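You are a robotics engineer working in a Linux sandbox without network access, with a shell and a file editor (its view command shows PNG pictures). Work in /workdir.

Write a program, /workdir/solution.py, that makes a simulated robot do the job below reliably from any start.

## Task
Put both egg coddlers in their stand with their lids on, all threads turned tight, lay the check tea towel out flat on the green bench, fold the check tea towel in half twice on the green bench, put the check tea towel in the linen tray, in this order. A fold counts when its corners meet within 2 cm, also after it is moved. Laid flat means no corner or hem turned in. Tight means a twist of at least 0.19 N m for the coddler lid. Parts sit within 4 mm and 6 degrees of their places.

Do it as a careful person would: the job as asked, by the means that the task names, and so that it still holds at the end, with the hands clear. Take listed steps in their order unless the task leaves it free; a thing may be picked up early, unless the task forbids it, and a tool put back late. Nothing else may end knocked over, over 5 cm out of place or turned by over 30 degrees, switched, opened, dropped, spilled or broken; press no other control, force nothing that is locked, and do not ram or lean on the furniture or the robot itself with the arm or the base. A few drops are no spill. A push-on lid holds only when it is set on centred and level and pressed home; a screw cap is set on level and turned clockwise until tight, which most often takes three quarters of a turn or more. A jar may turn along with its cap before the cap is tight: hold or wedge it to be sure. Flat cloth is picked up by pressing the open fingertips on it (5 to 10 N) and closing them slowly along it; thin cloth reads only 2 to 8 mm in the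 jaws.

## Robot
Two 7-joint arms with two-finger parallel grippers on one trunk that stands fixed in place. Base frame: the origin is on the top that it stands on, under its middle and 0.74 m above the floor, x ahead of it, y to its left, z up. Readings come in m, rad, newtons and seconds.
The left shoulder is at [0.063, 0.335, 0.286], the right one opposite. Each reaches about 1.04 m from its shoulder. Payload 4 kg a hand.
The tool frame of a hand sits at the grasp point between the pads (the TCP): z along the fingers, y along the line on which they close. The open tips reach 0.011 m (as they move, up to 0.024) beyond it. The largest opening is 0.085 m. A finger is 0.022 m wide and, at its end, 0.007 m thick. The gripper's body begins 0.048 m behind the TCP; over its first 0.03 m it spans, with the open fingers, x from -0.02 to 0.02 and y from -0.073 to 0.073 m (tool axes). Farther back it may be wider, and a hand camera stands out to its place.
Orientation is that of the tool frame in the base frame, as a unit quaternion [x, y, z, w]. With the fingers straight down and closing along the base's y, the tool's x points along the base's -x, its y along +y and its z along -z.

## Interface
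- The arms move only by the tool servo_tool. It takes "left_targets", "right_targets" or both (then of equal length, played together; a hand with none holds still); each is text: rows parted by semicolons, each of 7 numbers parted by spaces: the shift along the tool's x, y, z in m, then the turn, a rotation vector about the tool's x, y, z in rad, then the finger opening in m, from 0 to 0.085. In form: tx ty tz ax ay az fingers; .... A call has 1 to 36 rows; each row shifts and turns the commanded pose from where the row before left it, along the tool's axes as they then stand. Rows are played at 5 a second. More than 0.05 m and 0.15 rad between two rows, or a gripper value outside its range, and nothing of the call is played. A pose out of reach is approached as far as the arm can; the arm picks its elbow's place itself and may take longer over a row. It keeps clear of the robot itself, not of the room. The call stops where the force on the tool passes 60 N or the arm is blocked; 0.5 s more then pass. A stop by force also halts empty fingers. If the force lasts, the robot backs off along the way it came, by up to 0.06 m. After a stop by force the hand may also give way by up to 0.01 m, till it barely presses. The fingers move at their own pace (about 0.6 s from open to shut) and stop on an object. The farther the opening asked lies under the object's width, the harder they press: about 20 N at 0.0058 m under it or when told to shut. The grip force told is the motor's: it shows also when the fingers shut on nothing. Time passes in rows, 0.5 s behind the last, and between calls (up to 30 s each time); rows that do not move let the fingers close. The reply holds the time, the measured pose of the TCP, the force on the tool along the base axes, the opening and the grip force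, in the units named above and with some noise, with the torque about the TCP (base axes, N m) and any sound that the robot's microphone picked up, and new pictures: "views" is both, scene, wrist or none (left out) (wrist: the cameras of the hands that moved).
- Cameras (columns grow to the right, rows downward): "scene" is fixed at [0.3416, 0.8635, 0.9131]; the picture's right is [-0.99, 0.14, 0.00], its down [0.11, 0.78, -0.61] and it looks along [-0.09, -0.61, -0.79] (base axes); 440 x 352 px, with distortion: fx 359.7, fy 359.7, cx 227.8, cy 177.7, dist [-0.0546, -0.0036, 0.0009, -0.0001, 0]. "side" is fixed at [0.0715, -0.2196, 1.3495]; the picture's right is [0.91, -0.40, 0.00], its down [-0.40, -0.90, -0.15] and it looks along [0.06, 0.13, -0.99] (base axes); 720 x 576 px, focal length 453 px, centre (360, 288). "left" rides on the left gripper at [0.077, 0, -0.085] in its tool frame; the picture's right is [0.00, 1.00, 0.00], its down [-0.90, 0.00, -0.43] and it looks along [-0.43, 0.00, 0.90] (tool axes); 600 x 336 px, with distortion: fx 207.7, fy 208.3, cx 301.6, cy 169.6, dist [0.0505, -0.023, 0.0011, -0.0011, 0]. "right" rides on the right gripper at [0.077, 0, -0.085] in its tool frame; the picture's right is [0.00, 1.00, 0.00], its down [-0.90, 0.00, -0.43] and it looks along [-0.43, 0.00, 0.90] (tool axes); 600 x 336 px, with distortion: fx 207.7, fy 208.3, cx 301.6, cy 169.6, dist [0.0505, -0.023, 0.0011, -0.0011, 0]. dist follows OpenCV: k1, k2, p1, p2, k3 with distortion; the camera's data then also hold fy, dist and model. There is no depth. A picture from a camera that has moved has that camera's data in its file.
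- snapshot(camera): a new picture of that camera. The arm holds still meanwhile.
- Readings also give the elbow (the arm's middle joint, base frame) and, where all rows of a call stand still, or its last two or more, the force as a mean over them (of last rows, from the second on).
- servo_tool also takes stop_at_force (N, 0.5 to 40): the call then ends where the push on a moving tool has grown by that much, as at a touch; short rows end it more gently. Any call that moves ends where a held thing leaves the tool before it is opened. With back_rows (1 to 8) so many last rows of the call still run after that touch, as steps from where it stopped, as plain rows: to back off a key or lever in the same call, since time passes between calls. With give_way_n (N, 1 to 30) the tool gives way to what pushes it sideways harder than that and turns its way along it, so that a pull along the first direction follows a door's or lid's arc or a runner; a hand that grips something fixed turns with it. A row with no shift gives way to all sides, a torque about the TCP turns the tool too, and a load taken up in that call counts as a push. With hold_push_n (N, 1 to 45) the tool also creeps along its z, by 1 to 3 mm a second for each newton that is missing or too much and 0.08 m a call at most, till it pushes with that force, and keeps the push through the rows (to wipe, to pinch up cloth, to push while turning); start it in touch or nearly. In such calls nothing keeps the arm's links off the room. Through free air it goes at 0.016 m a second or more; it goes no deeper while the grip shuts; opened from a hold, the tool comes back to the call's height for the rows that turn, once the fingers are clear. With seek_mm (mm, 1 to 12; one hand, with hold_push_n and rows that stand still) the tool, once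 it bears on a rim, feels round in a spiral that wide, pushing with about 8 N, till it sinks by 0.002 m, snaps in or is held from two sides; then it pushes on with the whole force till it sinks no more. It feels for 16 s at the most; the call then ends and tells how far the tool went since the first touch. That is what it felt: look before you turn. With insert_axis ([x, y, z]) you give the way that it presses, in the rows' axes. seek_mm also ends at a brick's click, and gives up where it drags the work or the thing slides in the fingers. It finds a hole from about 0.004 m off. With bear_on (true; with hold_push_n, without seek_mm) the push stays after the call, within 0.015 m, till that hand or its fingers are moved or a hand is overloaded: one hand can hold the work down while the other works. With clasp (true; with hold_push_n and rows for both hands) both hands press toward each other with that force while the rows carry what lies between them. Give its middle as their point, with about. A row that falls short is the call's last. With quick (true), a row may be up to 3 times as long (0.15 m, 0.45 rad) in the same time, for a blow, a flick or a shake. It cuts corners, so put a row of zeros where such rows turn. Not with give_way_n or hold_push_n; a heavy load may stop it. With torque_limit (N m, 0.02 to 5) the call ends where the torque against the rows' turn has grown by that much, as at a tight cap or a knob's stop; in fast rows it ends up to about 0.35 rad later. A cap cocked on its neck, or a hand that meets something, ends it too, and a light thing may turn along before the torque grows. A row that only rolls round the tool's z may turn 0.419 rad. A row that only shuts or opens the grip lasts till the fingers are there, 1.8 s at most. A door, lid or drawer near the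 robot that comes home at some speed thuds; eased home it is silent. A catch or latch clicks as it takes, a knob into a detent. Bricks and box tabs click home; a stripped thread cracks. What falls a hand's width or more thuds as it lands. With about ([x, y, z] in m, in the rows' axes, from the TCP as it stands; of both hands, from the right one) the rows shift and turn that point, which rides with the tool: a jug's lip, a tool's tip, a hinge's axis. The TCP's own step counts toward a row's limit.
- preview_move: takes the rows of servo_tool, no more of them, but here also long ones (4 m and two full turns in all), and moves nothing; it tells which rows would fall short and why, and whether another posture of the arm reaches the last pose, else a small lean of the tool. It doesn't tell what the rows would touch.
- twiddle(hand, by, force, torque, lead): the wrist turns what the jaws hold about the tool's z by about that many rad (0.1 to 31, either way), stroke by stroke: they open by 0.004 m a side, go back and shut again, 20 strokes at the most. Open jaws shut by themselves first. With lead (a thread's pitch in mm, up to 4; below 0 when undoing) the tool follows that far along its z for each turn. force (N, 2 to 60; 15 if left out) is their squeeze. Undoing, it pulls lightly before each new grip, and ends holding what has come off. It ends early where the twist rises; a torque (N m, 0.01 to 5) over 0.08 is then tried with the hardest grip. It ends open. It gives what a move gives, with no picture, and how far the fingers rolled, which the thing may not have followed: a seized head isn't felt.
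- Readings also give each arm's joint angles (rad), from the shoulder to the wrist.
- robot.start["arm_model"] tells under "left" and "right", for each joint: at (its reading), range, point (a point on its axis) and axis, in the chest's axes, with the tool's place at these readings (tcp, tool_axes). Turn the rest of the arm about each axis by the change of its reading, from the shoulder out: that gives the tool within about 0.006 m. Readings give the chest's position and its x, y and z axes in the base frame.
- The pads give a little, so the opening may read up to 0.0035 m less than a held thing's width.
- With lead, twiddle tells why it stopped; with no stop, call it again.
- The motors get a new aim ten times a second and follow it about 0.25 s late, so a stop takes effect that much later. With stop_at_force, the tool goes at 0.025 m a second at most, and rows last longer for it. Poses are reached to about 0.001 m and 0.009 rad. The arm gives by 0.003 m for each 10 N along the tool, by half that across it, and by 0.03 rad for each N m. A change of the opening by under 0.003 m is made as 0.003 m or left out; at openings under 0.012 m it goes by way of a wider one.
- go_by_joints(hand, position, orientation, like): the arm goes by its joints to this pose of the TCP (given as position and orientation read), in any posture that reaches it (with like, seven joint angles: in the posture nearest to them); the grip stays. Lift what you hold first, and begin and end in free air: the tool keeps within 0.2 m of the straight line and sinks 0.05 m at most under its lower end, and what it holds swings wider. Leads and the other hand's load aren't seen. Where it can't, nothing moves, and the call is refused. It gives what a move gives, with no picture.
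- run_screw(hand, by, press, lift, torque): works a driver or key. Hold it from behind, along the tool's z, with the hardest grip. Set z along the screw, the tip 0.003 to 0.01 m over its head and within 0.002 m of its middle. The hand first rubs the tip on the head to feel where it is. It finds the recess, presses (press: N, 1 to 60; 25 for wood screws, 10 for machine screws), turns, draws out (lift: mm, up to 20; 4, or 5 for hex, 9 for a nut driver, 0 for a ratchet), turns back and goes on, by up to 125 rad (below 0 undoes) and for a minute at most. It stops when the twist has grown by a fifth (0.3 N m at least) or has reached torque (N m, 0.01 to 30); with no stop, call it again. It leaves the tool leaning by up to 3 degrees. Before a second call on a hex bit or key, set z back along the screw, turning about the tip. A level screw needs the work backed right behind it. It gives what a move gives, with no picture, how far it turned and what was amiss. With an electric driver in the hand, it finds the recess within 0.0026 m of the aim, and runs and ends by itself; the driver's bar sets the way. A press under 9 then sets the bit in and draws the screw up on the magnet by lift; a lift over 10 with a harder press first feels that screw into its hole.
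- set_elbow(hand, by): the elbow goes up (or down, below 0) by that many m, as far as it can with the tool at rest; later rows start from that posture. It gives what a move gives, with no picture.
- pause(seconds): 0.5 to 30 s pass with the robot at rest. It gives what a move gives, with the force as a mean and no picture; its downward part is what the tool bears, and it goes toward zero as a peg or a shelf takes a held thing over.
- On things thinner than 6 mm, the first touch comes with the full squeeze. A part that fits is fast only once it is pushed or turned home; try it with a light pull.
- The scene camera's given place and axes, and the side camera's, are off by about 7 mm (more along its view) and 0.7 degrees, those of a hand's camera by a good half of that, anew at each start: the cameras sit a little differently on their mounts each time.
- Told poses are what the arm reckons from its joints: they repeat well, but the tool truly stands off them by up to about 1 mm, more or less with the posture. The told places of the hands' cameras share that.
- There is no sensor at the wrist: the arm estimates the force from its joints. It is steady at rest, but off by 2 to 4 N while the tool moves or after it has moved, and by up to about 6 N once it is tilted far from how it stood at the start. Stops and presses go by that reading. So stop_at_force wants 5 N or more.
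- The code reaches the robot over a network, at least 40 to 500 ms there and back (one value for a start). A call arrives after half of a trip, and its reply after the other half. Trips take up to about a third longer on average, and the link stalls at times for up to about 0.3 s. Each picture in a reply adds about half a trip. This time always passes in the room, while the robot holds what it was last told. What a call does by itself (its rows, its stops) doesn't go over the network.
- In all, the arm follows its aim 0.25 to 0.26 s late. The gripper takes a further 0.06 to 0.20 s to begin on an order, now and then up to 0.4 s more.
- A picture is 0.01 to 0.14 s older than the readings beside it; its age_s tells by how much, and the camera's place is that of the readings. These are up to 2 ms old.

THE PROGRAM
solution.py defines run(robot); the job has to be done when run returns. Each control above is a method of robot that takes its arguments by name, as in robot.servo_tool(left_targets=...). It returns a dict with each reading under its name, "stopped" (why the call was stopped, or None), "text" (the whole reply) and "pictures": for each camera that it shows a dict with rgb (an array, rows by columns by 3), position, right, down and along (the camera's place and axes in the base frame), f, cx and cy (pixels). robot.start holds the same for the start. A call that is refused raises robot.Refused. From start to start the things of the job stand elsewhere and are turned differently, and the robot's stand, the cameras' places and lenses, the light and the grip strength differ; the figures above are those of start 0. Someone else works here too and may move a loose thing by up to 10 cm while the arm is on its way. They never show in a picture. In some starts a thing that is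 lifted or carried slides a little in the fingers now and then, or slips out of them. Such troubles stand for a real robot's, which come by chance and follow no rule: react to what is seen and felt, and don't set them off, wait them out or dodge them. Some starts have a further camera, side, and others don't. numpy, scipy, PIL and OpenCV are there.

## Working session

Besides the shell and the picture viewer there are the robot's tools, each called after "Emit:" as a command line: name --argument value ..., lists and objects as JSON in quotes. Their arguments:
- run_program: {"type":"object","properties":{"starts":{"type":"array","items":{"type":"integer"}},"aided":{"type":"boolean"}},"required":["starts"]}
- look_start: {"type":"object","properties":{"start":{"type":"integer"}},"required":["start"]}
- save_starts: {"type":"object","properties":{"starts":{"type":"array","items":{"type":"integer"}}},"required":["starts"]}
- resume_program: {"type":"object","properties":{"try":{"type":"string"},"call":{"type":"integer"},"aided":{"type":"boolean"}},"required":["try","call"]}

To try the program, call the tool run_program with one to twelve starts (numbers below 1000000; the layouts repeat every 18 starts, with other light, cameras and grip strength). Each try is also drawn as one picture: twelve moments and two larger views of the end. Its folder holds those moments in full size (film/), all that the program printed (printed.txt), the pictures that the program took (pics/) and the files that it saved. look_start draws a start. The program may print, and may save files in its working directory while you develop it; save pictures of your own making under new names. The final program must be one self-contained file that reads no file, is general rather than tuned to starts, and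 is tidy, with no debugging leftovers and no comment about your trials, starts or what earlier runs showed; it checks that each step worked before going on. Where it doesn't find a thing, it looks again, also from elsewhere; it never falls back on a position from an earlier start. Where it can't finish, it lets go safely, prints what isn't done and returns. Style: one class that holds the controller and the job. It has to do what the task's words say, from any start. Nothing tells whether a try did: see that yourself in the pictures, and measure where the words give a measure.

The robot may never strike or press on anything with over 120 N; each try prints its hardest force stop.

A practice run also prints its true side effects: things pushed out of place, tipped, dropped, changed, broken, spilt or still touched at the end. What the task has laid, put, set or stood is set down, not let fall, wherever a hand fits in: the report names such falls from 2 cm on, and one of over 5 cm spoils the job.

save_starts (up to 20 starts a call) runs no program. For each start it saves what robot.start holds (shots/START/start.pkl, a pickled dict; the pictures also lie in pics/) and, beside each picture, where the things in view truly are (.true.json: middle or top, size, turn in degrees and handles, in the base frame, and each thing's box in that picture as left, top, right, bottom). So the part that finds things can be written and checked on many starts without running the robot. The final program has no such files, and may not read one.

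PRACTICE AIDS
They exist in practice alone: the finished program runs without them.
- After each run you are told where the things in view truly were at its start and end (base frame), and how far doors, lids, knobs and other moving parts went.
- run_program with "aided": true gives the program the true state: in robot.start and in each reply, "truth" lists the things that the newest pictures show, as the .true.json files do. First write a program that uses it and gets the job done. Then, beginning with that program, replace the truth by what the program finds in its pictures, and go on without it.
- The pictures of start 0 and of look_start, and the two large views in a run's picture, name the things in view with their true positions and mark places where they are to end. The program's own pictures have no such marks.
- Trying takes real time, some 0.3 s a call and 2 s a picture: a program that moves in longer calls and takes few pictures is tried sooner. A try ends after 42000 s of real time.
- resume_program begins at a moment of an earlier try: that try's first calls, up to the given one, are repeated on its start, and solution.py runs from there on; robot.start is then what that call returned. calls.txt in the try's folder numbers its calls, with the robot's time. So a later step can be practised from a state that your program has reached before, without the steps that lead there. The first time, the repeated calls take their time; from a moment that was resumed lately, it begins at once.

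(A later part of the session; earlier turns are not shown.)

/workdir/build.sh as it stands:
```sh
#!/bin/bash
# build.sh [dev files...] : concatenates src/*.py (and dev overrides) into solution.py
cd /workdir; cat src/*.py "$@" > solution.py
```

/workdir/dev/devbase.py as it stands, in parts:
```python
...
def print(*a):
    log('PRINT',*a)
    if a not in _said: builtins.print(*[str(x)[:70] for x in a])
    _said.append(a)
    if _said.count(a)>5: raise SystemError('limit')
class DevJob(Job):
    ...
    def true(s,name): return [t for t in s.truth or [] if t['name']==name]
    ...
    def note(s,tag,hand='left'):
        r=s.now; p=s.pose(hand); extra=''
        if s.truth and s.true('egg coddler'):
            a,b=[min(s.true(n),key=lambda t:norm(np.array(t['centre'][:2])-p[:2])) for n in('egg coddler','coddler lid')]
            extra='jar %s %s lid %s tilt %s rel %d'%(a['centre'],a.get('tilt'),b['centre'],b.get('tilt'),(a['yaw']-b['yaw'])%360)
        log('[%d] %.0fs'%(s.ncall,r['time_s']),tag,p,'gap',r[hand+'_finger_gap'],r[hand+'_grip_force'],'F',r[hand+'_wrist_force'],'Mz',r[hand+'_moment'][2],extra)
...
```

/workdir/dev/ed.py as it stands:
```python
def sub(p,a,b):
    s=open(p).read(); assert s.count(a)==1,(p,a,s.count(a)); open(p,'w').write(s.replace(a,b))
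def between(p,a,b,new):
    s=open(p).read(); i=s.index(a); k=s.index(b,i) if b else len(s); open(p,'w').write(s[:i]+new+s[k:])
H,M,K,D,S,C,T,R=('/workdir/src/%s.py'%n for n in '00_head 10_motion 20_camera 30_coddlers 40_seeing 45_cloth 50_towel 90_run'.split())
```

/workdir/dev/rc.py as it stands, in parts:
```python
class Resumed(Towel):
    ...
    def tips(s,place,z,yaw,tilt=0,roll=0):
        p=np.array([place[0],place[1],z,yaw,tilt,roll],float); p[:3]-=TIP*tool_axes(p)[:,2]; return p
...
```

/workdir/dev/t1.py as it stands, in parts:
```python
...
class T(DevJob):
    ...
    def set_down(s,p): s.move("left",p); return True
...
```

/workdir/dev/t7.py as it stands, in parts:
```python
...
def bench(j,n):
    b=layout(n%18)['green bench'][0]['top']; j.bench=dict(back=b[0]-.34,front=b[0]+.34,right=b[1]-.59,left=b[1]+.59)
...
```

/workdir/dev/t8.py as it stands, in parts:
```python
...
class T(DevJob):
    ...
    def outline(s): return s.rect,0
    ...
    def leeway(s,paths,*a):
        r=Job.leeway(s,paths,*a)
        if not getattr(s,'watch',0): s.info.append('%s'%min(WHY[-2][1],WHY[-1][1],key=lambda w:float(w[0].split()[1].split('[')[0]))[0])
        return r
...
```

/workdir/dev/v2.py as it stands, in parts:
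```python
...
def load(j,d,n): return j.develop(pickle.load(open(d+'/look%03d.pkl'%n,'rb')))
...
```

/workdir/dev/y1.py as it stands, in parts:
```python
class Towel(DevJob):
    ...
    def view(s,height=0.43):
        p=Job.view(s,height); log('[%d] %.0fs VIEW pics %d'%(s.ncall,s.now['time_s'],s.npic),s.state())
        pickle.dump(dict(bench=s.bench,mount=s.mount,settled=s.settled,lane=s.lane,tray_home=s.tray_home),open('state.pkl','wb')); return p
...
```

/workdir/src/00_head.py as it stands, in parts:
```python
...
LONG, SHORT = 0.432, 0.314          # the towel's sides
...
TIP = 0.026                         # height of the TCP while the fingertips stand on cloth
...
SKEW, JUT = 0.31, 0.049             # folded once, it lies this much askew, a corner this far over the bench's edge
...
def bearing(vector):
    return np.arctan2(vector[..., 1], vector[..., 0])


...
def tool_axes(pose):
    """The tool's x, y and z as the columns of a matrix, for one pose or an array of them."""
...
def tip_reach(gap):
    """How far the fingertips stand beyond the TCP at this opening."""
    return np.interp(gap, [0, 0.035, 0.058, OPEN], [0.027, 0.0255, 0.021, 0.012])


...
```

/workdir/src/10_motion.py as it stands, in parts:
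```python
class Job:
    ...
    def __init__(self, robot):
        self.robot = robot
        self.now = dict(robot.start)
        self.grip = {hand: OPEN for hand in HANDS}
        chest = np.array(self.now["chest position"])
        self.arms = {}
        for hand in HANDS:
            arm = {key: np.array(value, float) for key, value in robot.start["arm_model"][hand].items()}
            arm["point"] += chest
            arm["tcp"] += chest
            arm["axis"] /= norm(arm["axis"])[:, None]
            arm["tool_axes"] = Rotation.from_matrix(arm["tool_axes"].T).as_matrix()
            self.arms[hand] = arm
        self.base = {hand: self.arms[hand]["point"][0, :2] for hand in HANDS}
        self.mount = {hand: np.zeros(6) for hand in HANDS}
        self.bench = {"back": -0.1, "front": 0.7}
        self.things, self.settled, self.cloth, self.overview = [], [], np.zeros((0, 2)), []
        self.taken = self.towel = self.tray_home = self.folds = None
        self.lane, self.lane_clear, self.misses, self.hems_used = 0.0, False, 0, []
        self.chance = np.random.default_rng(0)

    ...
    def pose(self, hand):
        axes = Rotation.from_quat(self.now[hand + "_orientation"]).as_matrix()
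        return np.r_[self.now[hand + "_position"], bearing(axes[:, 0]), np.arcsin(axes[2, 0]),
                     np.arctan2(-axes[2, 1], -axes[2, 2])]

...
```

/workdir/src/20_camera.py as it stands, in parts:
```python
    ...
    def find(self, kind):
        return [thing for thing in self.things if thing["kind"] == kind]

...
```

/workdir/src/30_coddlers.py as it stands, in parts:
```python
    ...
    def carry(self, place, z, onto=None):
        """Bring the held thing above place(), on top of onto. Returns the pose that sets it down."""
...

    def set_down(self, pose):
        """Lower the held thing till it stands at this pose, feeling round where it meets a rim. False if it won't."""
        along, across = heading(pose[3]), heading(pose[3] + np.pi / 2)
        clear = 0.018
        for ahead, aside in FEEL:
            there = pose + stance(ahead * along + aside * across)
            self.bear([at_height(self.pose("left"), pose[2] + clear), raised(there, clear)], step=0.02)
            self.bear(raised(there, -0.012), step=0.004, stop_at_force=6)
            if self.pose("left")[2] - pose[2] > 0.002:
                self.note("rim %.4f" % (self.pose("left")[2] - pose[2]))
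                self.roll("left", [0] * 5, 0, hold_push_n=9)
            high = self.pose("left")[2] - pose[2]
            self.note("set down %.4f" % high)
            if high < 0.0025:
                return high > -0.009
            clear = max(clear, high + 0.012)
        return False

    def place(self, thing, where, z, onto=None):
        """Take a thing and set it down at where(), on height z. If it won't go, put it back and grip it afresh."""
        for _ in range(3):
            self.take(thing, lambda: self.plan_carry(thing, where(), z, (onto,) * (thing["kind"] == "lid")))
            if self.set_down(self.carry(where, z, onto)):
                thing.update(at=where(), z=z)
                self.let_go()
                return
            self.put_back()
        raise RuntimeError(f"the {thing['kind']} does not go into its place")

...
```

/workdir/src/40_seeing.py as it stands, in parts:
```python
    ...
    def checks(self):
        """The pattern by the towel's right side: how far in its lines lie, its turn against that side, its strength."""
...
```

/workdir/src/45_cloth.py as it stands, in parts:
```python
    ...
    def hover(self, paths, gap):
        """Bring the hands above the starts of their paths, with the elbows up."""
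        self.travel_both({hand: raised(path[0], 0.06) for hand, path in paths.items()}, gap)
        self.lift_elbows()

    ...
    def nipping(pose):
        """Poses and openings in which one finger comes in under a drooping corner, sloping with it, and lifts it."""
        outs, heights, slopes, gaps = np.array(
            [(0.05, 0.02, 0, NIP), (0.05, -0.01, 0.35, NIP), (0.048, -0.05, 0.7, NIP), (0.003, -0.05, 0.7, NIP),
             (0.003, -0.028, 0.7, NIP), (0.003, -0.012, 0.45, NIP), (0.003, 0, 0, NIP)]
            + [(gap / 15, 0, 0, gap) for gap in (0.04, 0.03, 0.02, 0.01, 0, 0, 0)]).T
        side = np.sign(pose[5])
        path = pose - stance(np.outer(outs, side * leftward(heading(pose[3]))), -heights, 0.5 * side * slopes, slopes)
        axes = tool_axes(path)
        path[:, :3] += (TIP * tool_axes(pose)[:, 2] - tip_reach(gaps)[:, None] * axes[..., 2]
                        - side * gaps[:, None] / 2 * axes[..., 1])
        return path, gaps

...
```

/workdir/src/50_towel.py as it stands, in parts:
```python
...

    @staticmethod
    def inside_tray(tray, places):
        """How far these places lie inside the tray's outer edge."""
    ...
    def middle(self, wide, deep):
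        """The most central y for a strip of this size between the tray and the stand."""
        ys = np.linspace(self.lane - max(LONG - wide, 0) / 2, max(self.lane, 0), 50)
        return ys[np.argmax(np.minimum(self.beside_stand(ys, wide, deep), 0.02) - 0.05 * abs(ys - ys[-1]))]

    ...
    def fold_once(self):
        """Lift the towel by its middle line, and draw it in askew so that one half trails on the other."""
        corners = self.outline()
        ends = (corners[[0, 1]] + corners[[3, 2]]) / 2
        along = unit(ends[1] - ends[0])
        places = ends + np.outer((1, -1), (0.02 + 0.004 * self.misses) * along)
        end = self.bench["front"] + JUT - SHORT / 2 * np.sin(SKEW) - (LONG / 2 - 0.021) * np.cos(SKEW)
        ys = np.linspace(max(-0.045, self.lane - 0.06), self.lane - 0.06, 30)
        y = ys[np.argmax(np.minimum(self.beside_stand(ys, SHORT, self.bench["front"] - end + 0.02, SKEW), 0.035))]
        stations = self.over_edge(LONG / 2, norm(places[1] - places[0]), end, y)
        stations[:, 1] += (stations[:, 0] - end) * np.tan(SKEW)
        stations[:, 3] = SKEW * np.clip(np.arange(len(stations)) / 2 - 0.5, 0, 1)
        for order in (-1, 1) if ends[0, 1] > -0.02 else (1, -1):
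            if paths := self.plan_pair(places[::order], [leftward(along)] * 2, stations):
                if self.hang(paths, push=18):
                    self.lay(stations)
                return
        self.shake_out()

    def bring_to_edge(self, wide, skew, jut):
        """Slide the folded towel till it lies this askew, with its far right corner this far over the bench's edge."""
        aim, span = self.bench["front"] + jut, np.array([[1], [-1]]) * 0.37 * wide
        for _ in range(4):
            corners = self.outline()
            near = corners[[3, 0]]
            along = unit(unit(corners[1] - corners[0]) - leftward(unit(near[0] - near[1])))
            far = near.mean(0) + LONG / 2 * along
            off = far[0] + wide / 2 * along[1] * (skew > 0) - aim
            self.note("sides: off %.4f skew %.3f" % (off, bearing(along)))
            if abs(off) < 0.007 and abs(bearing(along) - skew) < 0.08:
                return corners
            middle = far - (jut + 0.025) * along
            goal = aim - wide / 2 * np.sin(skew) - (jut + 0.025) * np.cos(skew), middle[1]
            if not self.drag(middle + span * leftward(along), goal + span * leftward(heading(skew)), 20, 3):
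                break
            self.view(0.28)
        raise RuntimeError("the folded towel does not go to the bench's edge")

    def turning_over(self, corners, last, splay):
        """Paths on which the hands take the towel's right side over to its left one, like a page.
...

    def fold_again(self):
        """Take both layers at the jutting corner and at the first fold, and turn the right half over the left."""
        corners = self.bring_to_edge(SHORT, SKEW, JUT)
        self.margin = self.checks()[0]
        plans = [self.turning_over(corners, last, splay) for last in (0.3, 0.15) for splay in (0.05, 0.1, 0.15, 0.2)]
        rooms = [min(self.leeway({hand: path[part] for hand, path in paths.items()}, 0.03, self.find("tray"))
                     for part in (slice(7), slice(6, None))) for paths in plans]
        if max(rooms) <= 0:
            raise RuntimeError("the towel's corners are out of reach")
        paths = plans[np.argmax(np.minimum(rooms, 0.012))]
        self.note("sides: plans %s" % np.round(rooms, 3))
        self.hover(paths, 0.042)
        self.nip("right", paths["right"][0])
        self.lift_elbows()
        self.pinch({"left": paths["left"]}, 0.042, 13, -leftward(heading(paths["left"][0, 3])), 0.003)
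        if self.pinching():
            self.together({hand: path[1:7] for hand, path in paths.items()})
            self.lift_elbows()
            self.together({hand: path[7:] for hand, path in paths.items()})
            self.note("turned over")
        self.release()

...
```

```bash
cd /workdir; cat dev/t8.py; cat dev/devbase.py dev/y1.py dev/y3.py; cat dev/end.py dev/s1.py
```

```text
"""offline feasibility of the towel stage with ideal states"""
exec(open('/workdir/dev/fake.py').read())
KIND={'egg coddler':'jar','coddler lid':'lid','coddler stand':'stand','dry tray':'tray'}
class T(DevJob):
    expect=0.004
    def note(s,tag,*a):
        if tag.startswith('sides: plans'): s.info.append(tag[13:].replace('0.0','').replace('[','(').replace(']',')'))
        if tag.startswith('room'): 
            R=list(map(float,tag[6:tag.index(']')].split())); k=np.argmax(R); w=min([(float(x[1][k].split()[1].split('[')[0]),x[0][0]+':'+x[1][k].split()[0]) for x in WHY[-4:]])
            s.info.append('%.0f'%(1000*R[k])+('('+w[1]+')')*(R[k]<0.004)); s.why=WHY[-4:]
    def look(s,*a): return dict(seen=np.zeros((9,9),np.float32))
    def hide(s,*a): pass
    def map_towel(s,*a): pass
    def search(s,*a): return [dict(s.tray,score=1)]
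    def plan_slide(s,tray,at,turn):
        r=Job.plan_slide(s,tray,at,turn)
        if r: s.tray=dict(tray,at=at,yaw=tray['yaw']+turn); s.info.append('tray(%.2f,%.2f t%.2f)'%(*at,r[1][0,4]))
        return r
    def fly_both(s,*a):
        r=Job.fly_both(s,*a)
        if not r:
            s.info.append('X')
            if V: builtins.print(s.info[-4:],[(h,w[:3]) for h,w in WHY[-2:]])
        return r
    def unwind(s,h,p): s.info.append('U'); Job.unwind(s,h,p)
    def outline(s): return s.rect,0
    def measures(s,*a): return True
    def extent(s,p,d,most=0): return np.full(p.shape[:-1],0.018)
    def plan_pair(s,*a,**k):
        r=Job.plan_pair(s,*a,**k)
        if r: s.info[-1]+='/%.2f,%.2f'%(max(abs(p[0,4]) for p in r.values()),max(norm(p[:,4:]).max() for p in r.values()))
        elif V: builtins.print(s.info[-2:],s.why)
        return r
    def leeway(s,paths,*a):
        r=Job.leeway(s,paths,*a)
        if not getattr(s,'watch',0): s.info.append('%s'%min(WHY[-2][1],WHY[-1][1],key=lambda w:float(w[0].split()[1].split('[')[0]))[0])
        return r
    def nip(s,h,p):
        path,g=s.nipping(p); path=s.paced({h:path[:7]},0.012)[h]; s.slack(h,path[None],NIP); c,m=s.follow(h,path[None]); s.info.append('N(%s q4 %.2f)'%(WHY[-1][1][0].split('[')[0],c[0,:,3].min())); Job.nip(s,h,p)
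    def together(s,ways,*a,**k):
        if len(ways)==2 and getattr(s,'watch',0): s.shared_room({h:p[None] for h,p in s.paced(ways,0.03).items()},0.005); s.info.append('T(%s)'%WHY[-2][1][0].split('[')[0])
        Job.together(s,ways,*a,**k)
    def fold_again(s): s.watch=1; Job.fold_again(s); s.watch=0
    def lay(s,st): s.last={0:st}; Job.lay(s,st)
    def box(s,x1,deep,y,wide): s.rect=np.array([(x1-deep,y-wide/2),(x1,y-wide/2),(x1,y+wide/2),(x1-deep,y+wide/2)])
    def main(s):
        b=s.true('green bench')[0]['top']; s.bench=dict(back=b[0]-.34,front=b[0]+.34,right=b[1]-.59,left=b[1]+.59); F=s.bench['front']
        th={KIND[t['name']]:dict(kind=KIND[t['name']],at=np.array((t.get('centre') or t['top'])[:2]),z=0.0,yaw=np.radians(t['yaw']+90)) for t in s.truth if t['name'] in KIND}
        s.tray=th['tray']; s.things=[th['stand']]
        s.settled=[th['stand']]+[dict(kind='coddler',at=w,z=WELL_FLOOR,yaw=0) for w in s.wells()]; s.things=s.settled+[s.tray]
        for h in HANDS[::-1]: Job.unwind(s,h,s.rest(h))
        s.clear_lane(); s.info.append('lane %.3f'%s.lane)
        P=grid(0,F,-.7,.7,FINE); c=np.array(s.true('check tea towel')[0]['centre'][:2]); s.towel=dict(origin=P[0,0],cloth=np.float32(norm(P-c)<0.11))
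        def hem(tag,a,b):
            s.info.append('| '+tag); r=s.lay_by_hem(np.linspace(a,b,int(norm(np.subtract(a,b))/.004)),(True,True)); s.view()
            if not r: s.info.append('NO')
        L=s.lane
        if not Q:
            s.info.append('| shake'); s.shake_out(); s.view()
            hem('near',(F-.335,L+.2),(F-.335,L-.2))
            st=s.draw_in(.27); M=st[-1,1]; x0=st[-1,0]-.03; s.info.append('M %.2f x0 %.2f'%(M,x0)); x1=min(F-.01,x0+.42)
            hem('rside',(x0,M-.156),(x1,M-.156))
            hem('lside',(x1,M+.156),(x0,M+.156))
            hem('far',(F-.02,L-.2),(F-.02,L+.2))
            s.box(F,.24,L,LONG); s.info.append('| pull %s'%s.pull_in()); s.view()
        s.box(F-.02,SHORT,L,LONG); s.info.append('| f1'); s.fold_once(); st=s.last[0][-1]; s.view(.28)
        a=heading(st[3]); i=leftward(a); m=st[:2]+.195*a; m[0]=F+JUT-.157*a[1]
        s.rect=np.array([m-.216*a-.157*i,m-.157*i,m+.157*i,m-.216*a+.157*i]); s.info.append('| f2 y%.2f'%m[1]); s.fold_again(); s.view(.28)
        s.rect[:2]+=.157*i; s.cloth=s.rect; s.info.append('| edge')
        def moved(a,b,*r):
            ok=Job.drag(s,a,b,*r); s.box(F+.033,.216,b[:,1].mean(),.157); s.cloth=s.rect; s.info.append('y%.2f'%b[:,1].mean()); return ok
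        s.drag=moved; s.lane_clear=True
        for _ in range(3):
            s.done=False; s.stow(); s.view(.28)
            if s.done: break
        else: s.info.append('NO STOW')
        s.return_tray()
    def release(s): s.done=True; Job.release(s)
V='-v' in sys.argv; Q='-q' in sys.argv; args=[a for a in sys.argv[1:] if a[0]!='-']
for n in (map(int,args) if args else range(18)):
    r=Fake(n); j=r.job=T(r); j.info=[]; t0=time.time()
    try: j.main(); res='ok'
    except (RuntimeError,AssertionError) as e:
        res=str(e)
        if V: builtins.print(WHY[-2:])
    builtins.print(n,res,'sim %.0f cpu %.0f'%(r.t,time.time()-t0),' '.join(j.info).replace('/0.00,0.00',''),flush=True)

# ======================= DEV =======================
import builtins, pickle, traceback, re
np.set_printoptions(precision=4, suppress=True, linewidth=200)
_log=open('log.txt','w')
def log(*a): builtins.print(*a,file=_log,flush=True)
_said=[]
def print(*a):
    log('PRINT',*a)
    if a not in _said: builtins.print(*[str(x)[:70] for x in a])
    _said.append(a)
    if _said.count(a)>5: raise SystemError('limit')
class DevJob(Job):
    def __init__(s,robot):
        s.truth=robot.start.get('truth'); s.npic=0; s.ncall=0
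        Job.__init__(s,robot)
        s.layout=None
    def call(s,control,**a):
        r=Job.call(s,control,**a); s.ncall+=1
        if r.get('truth'):
            names={t['name'] for t in r['truth']}
            s.truth=r['truth']+[t for t in (s.truth or []) if t['name'] not in names]
        if re.search('short|could not|reach|thud|sound|heard',r.get('text','').split('truth')[0][:1500]): log('  [%d] TEXT'%s.ncall,[l[:200] for l in r['text'].split('\n') if re.search('short|could not|reach|thud|sound|heard',l)][:2])
        if r.get('stopped'): log('  [%d] stopped:'%s.ncall,r['stopped'][:110])
        return r
    def true(s,name): return [t for t in s.truth or [] if t['name']==name]
    def look(s,hand,tag=''):
        p=Job.look(s,hand); s.npic+=1
        q={k:v for k,v in p.items() if k in('rgb','position','right','down','along','f','fy','cx','cy','dist','hand','gap','angles','gaps')}
        q['truth']=s.truth; q['tag']=tag; q['pose']=s.pose(hand); q['call']=s.ncall
        pickle.dump(q,open('look%03d.pkl'%s.npic,'wb')); return p
    def note(s,tag,hand='left'):
        r=s.now; p=s.pose(hand); extra=''
        if s.truth and s.true('egg coddler'):
            a,b=[min(s.true(n),key=lambda t:norm(np.array(t['centre'][:2])-p[:2])) for n in('egg coddler','coddler lid')]
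            extra='jar %s %s lid %s tilt %s rel %d'%(a['centre'],a.get('tilt'),b['centre'],b.get('tilt'),(a['yaw']-b['yaw'])%360)
        log('[%d] %.0fs'%(s.ncall,r['time_s']),tag,p,'gap',r[hand+'_finger_gap'],r[hand+'_grip_force'],'F',r[hand+'_wrist_force'],'Mz',r[hand+'_moment'][2],extra)
    def errors(s,things):
        out=[]
        for t in things:
            n={'jar':'egg coddler','coddler':'egg coddler','lid':'coddler lid','stand':'coddler stand','tray':'dry tray'}[t['kind']]
            c=[np.array((u.get('centre') or u['top'])[:2]) for u in s.true(n)]
            if c: out.append('%s %s (%.2f)'%(t['kind'],np.round(1000*min((t['at']-x for x in c),key=norm),1),t.get('score',0)))
        return ' '.join(out)
    def locate(s,thing,picture,*a):
        try: Job.locate(s,thing,picture,*a)
        finally: log('  [%d] locate pic %d'%(s.ncall,s.npic),s.errors([dict(thing,score=s.fit(dict(thing),[picture]))]))
    def sort_out(s,pictures):
        Job.sort_out(s,pictures); log('[%d] survey'%s.ncall,s.bench,s.errors(s.things))
    def calibrate(s,pictures):
        r=Job.calibrate(s,pictures); log('calibrated',r,len(pictures),s.mount[pictures[0]['hand']]*1000); return r
    def main(s): pass
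def run(robot):
    job=Experiment(robot)
    try: job.main()
    except Exception: log(traceback.format_exc()); builtins.print('FAILED',traceback.format_exc()[-100:])
class Towel(DevJob):
    LIMIT=99
    def know(s):
        K={'egg coddler':'jar','coddler lid':'lid','coddler stand':'stand','dry tray':'tray'}
        s.things=[dict(kind=K[t['name']],at=np.array((t.get('centre') or t['top'])[:2]),z=0.0,yaw=np.radians(t['yaw']+90)) for t in s.truth if t['name'] in K]
        s.settled=[t for t in s.things if t['kind']!='tray']
    def state(s):
        t=s.true('check tea towel')
        if not t: return ''
        t=t[0]; c=np.array(t['own_corners'])
        return '%s open %s top %s'%(str(np.round(1000*c).astype(int).tolist()).replace(', ',','),t.get('lies_open'),t.get('top_z'))
    def scene(s,tag):
        r=s.call('snapshot',camera='scene'); s.nsc=getattr(s,'nsc',0)+1
        cv2.imwrite('sc%02d_%s.png'%(s.nsc,tag),r['pictures']['scene']['rgb'][:,:,::-1])
    def note(s,tag,hand='left'):
        if not s.towel: return DevJob.note(s,tag,hand)
        if tag[:4] in('room','side'): return log('  ',tag)
        log('[%d] %.0fs'%(s.ncall,s.now['time_s']),tag,*['%s %.4f F%s'%(s.pose(h).round(3),s.gap(h),np.round(s.now[h+'_wrist_force'])) for h in HANDS])
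    def view(s,height=0.43):
        p=Job.view(s,height); log('[%d] %.0fs VIEW pics %d'%(s.ncall,s.now['time_s'],s.npic),s.state())
        pickle.dump(dict(bench=s.bench,mount=s.mount,settled=s.settled,lane=s.lane,tray_home=s.tray_home),open('state.pkl','wb')); return p
    def hems(s):
        h=Job.hems(s); log('   hems',[(int(100*norm(r[0]-r[-1])+2),int(c[0]),int(c[1])) for r,c in h])
        s.rounds=getattr(s,'rounds',0)+1
        if s.rounds>s.LIMIT: raise SystemError('limit')
        return h
    def lay_by_hem(s,row,c): log('  ACT hem',int(100*norm(row[0]-row[-1])+2),'c%d'%sum(c),row[0],row[-1]); return Job.lay_by_hem(s,row,c)
    def shake_out(s): log('  ACT shake'); Job.shake_out(s)
    def drag(s,*a): log('  ACT drag'); return Job.drag(s,*a)
    def lay_away(s,*a): log('  away'); return Job.lay_away(s,*a)
    def fold_once(s): log('  ACT fold1'); Job.fold_once(s)
    def fold_again(s): log('  ACT fold2'); Job.fold_again(s)
    def fetch(s): log('  ACT fetch'); Job.fetch(s)
    def stow(s): log('  ACT stow'); Job.stow(s)
    def lay(s,p): s.note('hang'); s.scene('hang'); return Job.lay(s,p)
    def unwind(s,h,p): log('   unwind',h); Job.unwind(s,h,p)
    def see_tray(s):
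        t=Job.see_tray(s); u=s.true('dry tray'); log('   tray',t['at'],np.degrees(wrap(2*t['yaw'])/2).round(1),s.errors([t]),u and (u[0]['yaw']+180)%180-90); return t
    def clear_lane(s): Job.clear_lane(s); log('lane',s.lane,s.bench)
class Experiment(Towel):
    LIMIT=14
    def fold_again(s):
        s.n2=getattr(s,'n2',0)+1
        if s.n2>2: raise SystemError('limit')
        Towel.fold_again(s)
    def release(s):
        if s.folds==2: s.scene('rel'); log('   before release',s.state())
        Towel.release(s)
    def nip(s,hand,pose):
        Towel.nip(s,hand,pose); s.look(hand,'nip'); log('   nip pic',s.npic,s.state())
    def main(s):
        s.run(); log('END',s.now['time_s'],s.state())
import re,glob,sys,json,numpy as np,itertools
for d in sorted(glob.glob('/workdir/runs/%s_start*'%sys.argv[1])):
    t=open(d+'/log.txt').read(); m=re.findall(r'END (\S+) (\[\[.*?\]\])',t)
    if m:
        c=np.array(json.loads(m[-1][1])); print(d[-3:],m[-1][0],'3D',int(max(np.linalg.norm(a-b) for a,b in itertools.combinations(c,2))),'2D',int(max(np.linalg.norm((a-b)[:2]) for a,b in itertools.combinations(c,2))),c.tolist())
import re,glob,sys,json,numpy as np,itertools
def spread(s):
    c=np.array(json.loads(s)); return int(max(np.linalg.norm(a-b) for a,b in itertools.combinations(c,2)))
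for d in sorted(glob.glob('/workdir/runs/%s_start*'%sys.argv[1])):
    if sys.argv[2:] and d.split('start')[1] not in sys.argv[2:]: continue
    txt=open(d+'/log.txt').read(); o=[]
    for part in txt.split('VIEW pics')[1:]:
        op=re.search(r'open (\S+)',part); acts=re.findall(r'ACT (.*)',part)
        if not acts: continue
        a=acts[-1]; m=re.match(r'hem (\d+) c(\d) \[(.*?)\] \[(.*?)\]',a)
        if m:
            p,q=np.array(m[3].split(),float),np.array(m[4].split(),float); l=p-q; f=np.degrees(np.arctan2(l[1],l[0]))-90; f=(f+180)%360-180
            a='%s%sc%s@%d'%('AWAY' if 'away' in part else '',m[1],m[2],f)+('' if 'laid' in part else '!')
        elif a=='shake' and 'laid' not in part: a+='!'
        if 'stow' in acts[0]: a='stow(%d)'%spread(re.search(r'\[\[.*?\]\]',part)[0])+'+'.join(['']+acts[1:])
        elif len(acts)>1 and not m: a='+'.join(acts)
        o.append('%s>%s'%(op[1].replace('0.','.') if op else '',a))
    print(d[-3:],*o)
```

```bash
cd /workdir; cat > /tmp/e.py <<'EOF'
exec(open('/workdir/dev/ed.py').read())
sub(M if 'self.taken = self.towel' in open(M).read() else H,"self.taken = self.towel = self.tray_home = self.folds = None","self.taken = self.towel = self.tray_home = self.folds = self.margin = None")
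sub(C,'''    @staticmethod
    def nipping(pose):''','''    def nipping(self, pose):''')
sub(C,'''        side = np.sign(pose[5])
''','''        side, tips = np.sign(pose[5]), TIP * tool_axes(pose)[:, 2]
''')
sub(C,'''        axes = tool_axes(path)
        path[:, :3] += (TIP * tool_axes(pose)[:, 2] - tip_reach(gaps)[:, None] * axes[..., 2]
                        - side * gaps[:, None] / 2 * axes[..., 1])
''','''        path[:, 0] += (self.bench["front"] + 0.023 - pose[0] - tips[0]) * slopes / 0.7
        axes = tool_axes(path)
        path[:, :3] += tips - tip_reach(gaps)[:, None] * axes[..., 2] - side * gaps[:, None] / 2 * axes[..., 1]
''')
sub('/workdir/dev/t8.py',"def outline(s): return s.rect,0","def outline(s): return s.rect\n    def checks(s): return 0,0,1")
sub('/workdir/dev/y3.py',"LIMIT=14","LIMIT=22")
sub('/workdir/dev/y3.py',"s.n2>2","s.n2>3")
EOF
python3 /tmp/e.py; grep -n "measure_bench" -r src; ./build.sh dev/devbase.py; time python3 dev/t8.py -q
```

```text
src/20_camera.py:162:    def measure_bench(self, pictures):
src/20_camera.py:274:        self.measure_bench(self.overview)
src/20_camera.py:302:            self.measure_bench(pictures + self.overview)
0 ok sim 168 cpu 5 lane 0.000 | f1 24 U | f2 y0.01 (06 15 11 07 19 15 11 07) N(bench@15/22 0.011 q4 0.77) T(bench@0/8 0.035) T(other@4/6 0.009) | edge other@12/25 0.009 y0.07 other@16/37 0.011 N(bench@15/22 0.018 q4 0.56) N(elbow@9/22 0.011 q4 0.44)
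1 ok sim 196 cpu 4 tray(0.38,-0.49 t0.00) lane -0.105 | f1 24 | f2 y-0.01 (-02  09  07  07 -02  09  07  07) N(bench@15/22 0.011 q4 1.04) T(bench@0/8 0.035) T(joint@4/6 0.010) | edge other@12/25 0.009 y0.05 bench@1/37 0.020 N(bench@15/22 0.018 q4 0.88) N(bench@15/22 0.018 q4 0.83) tray(0.28,-0.39 t0.00)
2 ok sim 193 cpu 6 tray(0.38,-0.38 t0.00) lane 0.000 | f1 24 | f2 y0.01 (08 08 08 08 08 08 08 08) N(bench@15/22 0.011 q4 1.07) T(bench@0/8 0.035) T(joint@5/6 0.009) | edge other@12/25 0.009 y0.07 bench@1/37 0.020 N(bench@15/22 0.018 q4 0.88) N(bench@15/22 0.018 q4 0.81) tray(0.29,-0.33 t0.00)
3 ok sim 196 cpu 4 tray(0.38,-0.50 t0.00) lane -0.120 | f1 24 | f2 y0.00 (02 04 04 04 02 04 04 04) N(bench@15/22 0.011 q4 1.06) T(bench@0/8 0.035) T(things@5/6 0.004) | edge other@12/25 0.009 y0.06 bench@1/37 0.020 N(bench@15/22 0.018 q4 0.88) N(bench@15/22 0.018 q4 0.83) tray(0.34,-0.37 t0.00)
4 ok sim 192 cpu 4 tray(0.38,-0.49 t0.00) lane -0.105 | f1 24 | f2 y0.01 (08 08 08 08 08 08 08 08) N(bench@15/22 0.011 q4 1.07) T(other@7/8 0.026) T(joint@5/6 0.008) | edge other@12/25 0.009 y0.07 bench@1/37 0.020 N(bench@15/22 0.018 q4 0.88) N(bench@15/22 0.018 q4 0.81) tray(0.34,-0.41 t0.00)
5 ok sim 198 cpu 4 tray(0.42,-0.53 t0.00) lane -0.175 | f1 24 | f2 y0.01 (06 14 11 07 19 15 11 07) N(bench@15/22 0.011 q4 0.78) T(other@7/8 0.031) T(joint@5/6 0.015) | edge other@12/25 0.009 y0.07 bench@1/37 0.020 N(bench@15/22 0.018 q4 0.56) N(elbow@9/22 0.011 q4 0.44) tray(0.40,-0.30 t0.00)
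6 ok sim 196 cpu 4 tray(0.42,-0.52 t0.00) lane -0.140 | f1 24 | f2 y-0.04 (19 24 24 22 21 24 24 22) N(bench@15/22 0.011 q4 0.67) T(other@7/8 0.027) T(other@5/6 0.015) | edge other@12/25 0.009 y0.01 bench@1/37 0.020 N(elbow@9/22 0.015 q4 0.47) N(elbow@9/22 0.012 q4 0.45) tray(0.39,-0.39 t0.00)
7 ok sim 177 cpu 4 lane 0.000 | f1 24 U | f2 y0.01 (06 15 11 07 19 15 11 07) N(bench@15/22 0.011 q4 0.77) T(bench@0/8 0.035) T(other@4/6 0.009) | edge other@12/25 0.009 y0.07 miss@13/37 0.002 N(bench@15/22 0.018 q4 0.56) N(elbow@9/22 0.011 q4 0.44) U
8 ok sim 190 cpu 4 tray(0.42,-0.41 t0.00) lane -0.025 | f1 24 | f2 y0.01 (06 15 11 07 19 15 11 07) N(bench@15/22 0.011 q4 0.78) T(bench@0/8 0.035) T(joint@5/6 0.015) | edge other@12/25 0.009 y0.07 bench@1/37 0.020 N(bench@15/22 0.018 q4 0.56) N(elbow@9/22 0.011 q4 0.44) tray(0.31,-0.27 t0.00)
9 ok sim 207 cpu 5 tray(0.42,-0.40 t0.00) lane -0.015 | f1 24 U | f2 y0.01 (06 15 11 07 19 15 11 07) N(bench@15/22 0.011 q4 0.77) T(bench@0/8 0.035) T(other@4/6 0.009) | edge other@12/25 0.009 y0.07 bench@1/37 0.020 N(bench@15/22 0.018 q4 0.56) N(elbow@9/22 0.011 q4 0.44) U tray(0.38,-0.29 t0.00)
10 ok sim 213 cpu 5 lane 0.000 | f1 24 U | f2 y0.01 (06 14 11 07 19 15 11 07) N(bench@15/22 0.011 q4 0.77) T(bench@0/8 0.035) T(other@4/6 0.009) | edge other@12/25 0.009 y0.07 other@16/37 -0.014 tray(0.45,-0.16 t0.00) U bench@1/37 0.020 N(things@15/22 0.012 q4 0.55) N(elbow@9/22 0.011 q4 0.44) tray(0.30,-0.41 t0.00)
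11 ok sim 209 cpu 5 tray(0.42,-0.38 t0.00) lane 0.000 | f1 24 U | f2 y0.01 (06 15 11 07 19 15 11 07) N(bench@15/22 0.011 q4 0.77) T(bench@0/8 0.035) T(other@4/6 0.009) | edge other@12/25 0.009 y0.07 bench@1/37 0.020 N(bench@15/22 0.018 q4 0.56) N(elbow@9/22 0.011 q4 0.44) U tray(0.37,-0.27 t0.00)
12 ok sim 193 cpu 4 tray(0.38,-0.46 t0.00) lane -0.080 | f1 24 | f2 y0.01 (08 08 08 08 08 08 08 08) N(bench@15/22 0.011 q4 1.07) T(other@7/8 0.027) T(joint@5/6 0.008) | edge other@12/25 0.009 y0.07 bench@1/37 0.020 N(bench@15/22 0.018 q4 0.88) N(bench@15/22 0.018 q4 0.81) tray(0.34,-0.34 t0.00)
13 the towel's corners are out of reach sim 71 cpu 2 tray(0.42,-0.50 t0.00) lane -0.120 | f1 24 | f2 y-0.01
14 ok sim 209 cpu 4 tray(0.33,-0.32 t0.00) U lane 0.035 | f1 21/0.05,0.05 | f2 y0.03 (-12 -05 -04  08  09  09  09  08) N(bench@15/22 0.011 q4 1.31) T(bench@0/8 0.035) T(other@5/6 0.009) | edge other@12/25 0.009 y0.09 bench@1/37 0.020 N(bench@15/22 0.018 q4 1.15) N(bench@15/22 0.018 q4 1.07) tray(0.24,-0.10 t0.00) U
15 ok sim 190 cpu 4 tray(0.42,-0.45 t0.00) lane -0.065 | f1 24 | f2 y0.01 (06 15 11 07 19 15 11 07) N(bench@15/22 0.011 q4 0.78) T(other@7/8 0.034) T(joint@5/6 0.015) | edge other@12/25 0.009 y0.07 bench@1/37 0.020 N(bench@15/22 0.018 q4 0.56) N(elbow@9/22 0.011 q4 0.44) tray(0.29,-0.41 t0.00)
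16 ok sim 191 cpu 5 tray(0.33,-0.32 t0.00) lane 0.035 | f1 21/0.05,0.05 | f2 y0.03 (-12 -05 -04  01  09  09  09  1 ) N(bench@15/22 0.011 q4 1.32) T(bench@0/8 0.035) T(joint@5/6 0.010) | edge other@12/25 0.009 y0.09 bench@1/37 0.020 N(bench@15/22 0.018 q4 1.15) N(bench@15/22 0.018 q4 1.07) tray(0.29,-0.18 t0.00)
17 ok sim 203 cpu 4 tray(0.38,-0.56 t0.00) lane -0.210 | f1 14 | f2 y0.01 ( 02  02  02 -0.     02  02  02 -0.   ) N(bench@15/22 0.011 q4 1.07) T(bench@0/8 0.035) T(things@5/6 0.002) | edge other@12/25 0.009 y0.07 bench@1/37 0.020 N(bench@15/22 0.018 q4 0.88) N(bench@15/22 0.018 q4 0.81) tray(0.30,-0.41 t0.00)
real	1m17.834s
user	1m13.574s
sys	0m0.680s
```

```bash
cd /workdir; cat > /tmp/d.py <<'EOF'
s=open('/workdir/dev/t8.py').read()
s=s.replace("        if not getattr(s,'watch',0): s.info.append('%s'","        if V: builtins.print([(h,w[:2]) for h,w in WHY[-2:]])\n        if not getattr(s,'watch',0): s.info.append('%s'")
exec(s)
EOF
python3 /tmp/d.py -q -v 13 | cut -c1-260; python3 - <<'EOF'
import json,glob
for f in glob.glob('/workdir/shots/13/*side*.true.json')[:1] or glob.glob('/workdir/shots/13/*/*.true.json')[:1]:
    d=json.load(open(f)); 
    for t in (d if isinstance(d,list) else d.get('things',d)): print({k:v for k,v in t.items() if k in('name','centre','top','yaw')})
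EOF
```

```text
[('left', ['bench@0/7 0.024']), ('right', ['bench@1/7 0.024'])]
[('left', ['things@6/7 -0.012']), ('right', ['other@4/7 0.011'])]
[('left', ['bench@0/7 0.024']), ('right', ['bench@1/7 0.024'])]
[('left', ['things@6/7 -0.010']), ('right', ['bench@6/7 0.032'])]
[('left', ['bench@0/7 0.024']), ('right', ['bench@1/7 0.024'])]
[('left', ['things@6/7 -0.008']), ('right', ['bench@6/7 0.032'])]
[('left', ['bench@0/7 0.024']), ('right', ['bench@1/7 0.024'])]
[('left', ['things@6/7 -0.006']), ('right', ['bench@6/7 0.032'])]
[('left', ['bench@0/7 0.024']), ('right', ['bench@1/7 0.024'])]
[('left', ['things@6/7 -0.012']), ('right', ['bench@6/7 0.034'])]
[('left', ['bench@0/7 0.024']), ('right', ['bench@1/7 0.024'])]
[('left', ['things@6/7 -0.010']), ('right', ['bench@6/7 0.034'])]
[('left', ['bench@0/7 0.024']), ('right', ['bench@1/7 0.024'])]
[('left', ['things@6/7 -0.008']), ('right', ['bench@6/7 0.034'])]
[('left', ['bench@0/7 0.024']), ('right', ['bench@1/7 0.024'])]
[('left', ['things@6/7 -0.006']), ('right', ['bench@6/7 0.034'])]
[('left', ['things@6/7 -0.006']), ('right', ['bench@6/7 0.034'])]
13 the towel's corners are out of reach sim 71 cpu 2 tray(0.42,-0.50 t0.00) lane -0.120 | f1 24 | f2 y-0.01
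{'name': 'coddler stand', 'centre': [0.338, 0.19, 0.01], 'yaw': 159.0}
{'name': 'egg coddler', 'centre': [0.204, 0.492, 0.029], 'yaw': 26.0}
{'name': 'egg coddler', 'centre': [0.203, 0.406, 0.029], 'yaw': 88.0}
{'name': 'coddler lid', 'centre': [0.386, 0.402, 0.018], 'yaw': -138.0}
{'name': 'coddler lid', 'centre': [0.176, 0.218, 0.018], 'yaw': -93.0}
{'name': 'check tea towel', 'centre': [0.339, -0.028, 0.019]}
{'name': 'green bench', 'top': [0.235, 0.0, 0.0], 'yaw': 90.0}
{'name': 'dry tray', 'top': [0.347, -0.326, 0.006], 'yaw': 75.0}
```

```bash
cd /workdir; sed -i 's/self.bench\["front"\] - end + 0.02, SKEW), 0.035))/self.bench["front"] - end + 0.02, SKEW), 0.05))/' src/50_towel.py; grep -n "SKEW), 0.05" src/50_towel.py; ./build.sh dev/devbase.py; time python3 dev/t8.py -q 1 3 4 5 6 13 17| cut -c1-330
```

```text
222:        y = ys[np.argmax(np.minimum(self.beside_stand(ys, SHORT, self.bench["front"] - end + 0.02, SKEW), 0.05))]
1 ok sim 196 cpu 4 tray(0.38,-0.49 t0.00) lane -0.105 | f1 24 | f2 y-0.02 (12 09 06 07 12 09 06 07) N(bench@15/22 0.011 q4 1.02) T(bench@0/8 0.035) T(joint@5/6 0.012) | edge other@12/25 0.009 y0.03 bench@1/37 0.020 N(bench@15/22 0.018 q4 0.88) N(bench@15/22 0.018 q4 0.85) tray(0.28,-0.39 t0.00)
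3 ok sim 202 cpu 4 tray(0.38,-0.50 t0.00) lane -0.120 | f1 24 | f2 y-0.01 (1  07 07 07 1  07 07 07) N(bench@15/22 0.011 q4 1.03) T(bench@0/8 0.035) T(joint@5/6 0.010) | edge other@12/25 0.009 y0.04 bench@1/37 0.020 N(bench@15/22 0.018 q4 0.88) N(bench@15/22 0.018 q4 0.84) U tray(0.34,-0.37 t0.00)
4 ok sim 192 cpu 4 tray(0.38,-0.49 t0.00) lane -0.105 | f1 24 | f2 y0.01 (08 08 08 08 08 08 08 08) N(bench@15/22 0.011 q4 1.07) T(other@7/8 0.026) T(joint@5/6 0.008) | edge other@12/25 0.009 y0.07 bench@1/37 0.020 N(bench@15/22 0.018 q4 0.88) N(bench@15/22 0.018 q4 0.81) tray(0.34,-0.41 t0.00)
5 ok sim 198 cpu 5 tray(0.42,-0.53 t0.00) lane -0.175 | f1 24 | f2 y0.01 (06 14 11 07 19 15 11 07) N(bench@15/22 0.011 q4 0.78) T(other@7/8 0.031) T(joint@5/6 0.015) | edge other@12/25 0.009 y0.07 bench@1/37 0.020 N(bench@15/22 0.018 q4 0.56) N(elbow@9/22 0.011 q4 0.44) tray(0.40,-0.30 t0.00)
6 ok sim 196 cpu 4 tray(0.42,-0.52 t0.00) lane -0.140 | f1 24 | f2 y-0.06 (2  24 24 24 24 24 24 24) N(bench@15/22 0.011 q4 0.63) T(other@7/8 0.033) T(other@5/6 0.013) | edge other@12/25 0.009 y-0.00 bench@1/37 0.020 N(elbow@9/22 0.013 q4 0.46) N(elbow@9/22 0.014 q4 0.47) tray(0.39,-0.39 t0.00)
13 ok sim 198 cpu 5 tray(0.42,-0.50 t0.00) lane -0.120 | f1 24 | f2 y-0.03 (07 09 12 15 07 09 12 15) N(bench@15/22 0.011 q4 0.71) T(other@7/8 0.020) T(things@5/6 0.015) | edge other@12/25 0.009 y0.03 bench@1/37 0.020 N(elbow@9/22 0.016 q4 0.48) N(elbow@9/22 0.009 q4 0.43) tray(0.35,-0.33 t0.00)
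17 ok sim 203 cpu 5 tray(0.38,-0.56 t0.00) lane -0.210 | f1 14 | f2 y0.01 ( 02  02  02 -0.     02  02  02 -0.   ) N(bench@15/22 0.011 q4 1.07) T(bench@0/8 0.035) T(things@5/6 0.002) | edge other@12/25 0.009 y0.07 bench@1/37 0.020 N(bench@15/22 0.018 q4 0.88) N(bench@15/22 0.018 q4 0.81) tray(0.30,-0.41 t0.00)
real	0m31.498s
user	0m29.871s
sys	0m0.311s
```

```bash
cd /workdir; cat > /tmp/e.py <<'EOF'
exec(open('/workdir/dev/ed.py').read())
sub(T,'''    def bring_to_edge(self, wide, skew, jut):
        """Slide the folded towel till it lies this askew, with its far right corner this far over the bench's edge."""
''','''    def bring_to_edge(self, wide, skew, jut, aside=0.0):
        """Slide the folded towel till it lies this askew, with its far right corner this far over the bench's edge."""
''')
sub(T,"if abs(off) < 0.007 and abs(bearing(along) - skew) < 0.08:","if abs(off) < 0.007 and abs(bearing(along) - skew) < 0.08 and not aside:")
sub(T,"(jut + 0.025) * np.cos(skew), middle[1]\n","(jut + 0.025) * np.cos(skew), middle[1] + aside\n")
sub(T,'''                break
            self.view(0.28)
        raise RuntimeError("the folded''','''                break
            aside = 0.0
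            self.view(0.28)
        raise RuntimeError("the folded''')
between(T,"    def fold_again(self):","        self.hover(paths, 0.042)",'''    def plan_turn_over(self, corners):
        plans = [self.turning_over(corners, last, splay) for last in (0.3, 0.15) for splay in (0.05, 0.1, 0.15, 0.2)]
        rooms = [min(self.leeway({hand: path[part] for hand, path in paths.items()}, 0.03, self.find("tray"))
                     for part in (slice(7), slice(6, None))) for paths in plans]
        self.note("sides: plans %s" % np.round(rooms, 3))
        return plans[np.argmax(np.minimum(rooms, 0.012))] if max(rooms) > 0 else None

    def fold_again(self):
        """Take both layers at the jutting corner and at the first fold, and turn the right half over the left."""
        corners = self.bring_to_edge(SHORT, SKEW, JUT)
        paths = self.plan_turn_over(corners)
        if not paths:
            for aside in (-0.02, 0.02, -0.04, 0.04, -0.07):
                if self.plan_turn_over(corners + (0, aside)):
                    self.bring_to_edge(SHORT, SKEW, JUT, aside)
                    return
            raise RuntimeError("the towel's corners are out of reach")
        self.margin = self.checks()[0]
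''')
EOF
python3 /tmp/e.py; ./build.sh dev/devbase.py; python3 dev/t8.py -q 17 | cut -c1-200;  ./build.sh dev/devbase.py dev/y1.py dev/y3.py; python3 -c "import solution"; rm -f log.txt
```

```text
17 ok sim 203 cpu 5 tray(0.38,-0.56 t0.00) lane -0.210 | f1 14 | f2 y0.01 ( 02  02  02 -0.     02  02  02 -0.   ) N(bench@15/22 0.011 q4 1.07) T(bench@0/8 0.035) T(things@5/6 0.002) | edge other@12/25
```

```bash
cd /workdir; cat > /tmp/e.py <<'EOF'
exec(open('/workdir/dev/ed.py').read())
sub(D,"    def set_down(self, pose):","    def set_down(self, pose, onto):")
sub(D,'''            if self.pose("left")[2] - pose[2] > 0.002:
''','''            if onto and self.pose("left")[2] - pose[2] > 0.002:
''')
sub(D,"            if high < 0.0025:\n","            if high < 0.0025 or not onto:\n")
sub(D,"if self.set_down(self.carry(where, z, onto)):","if self.set_down(self.carry(where, z, onto), onto):")
EOF
python3 /tmp/e.py; ./build.sh dev/devbase.py dev/y1.py dev/y3.py; python3 -c "import solution"; rm -f log.txt; df -h /workdir | tail -1; du -sh runs
```

```text
/dev/vda        252G  7.4G   74G  10% /
5.8G	runs
```

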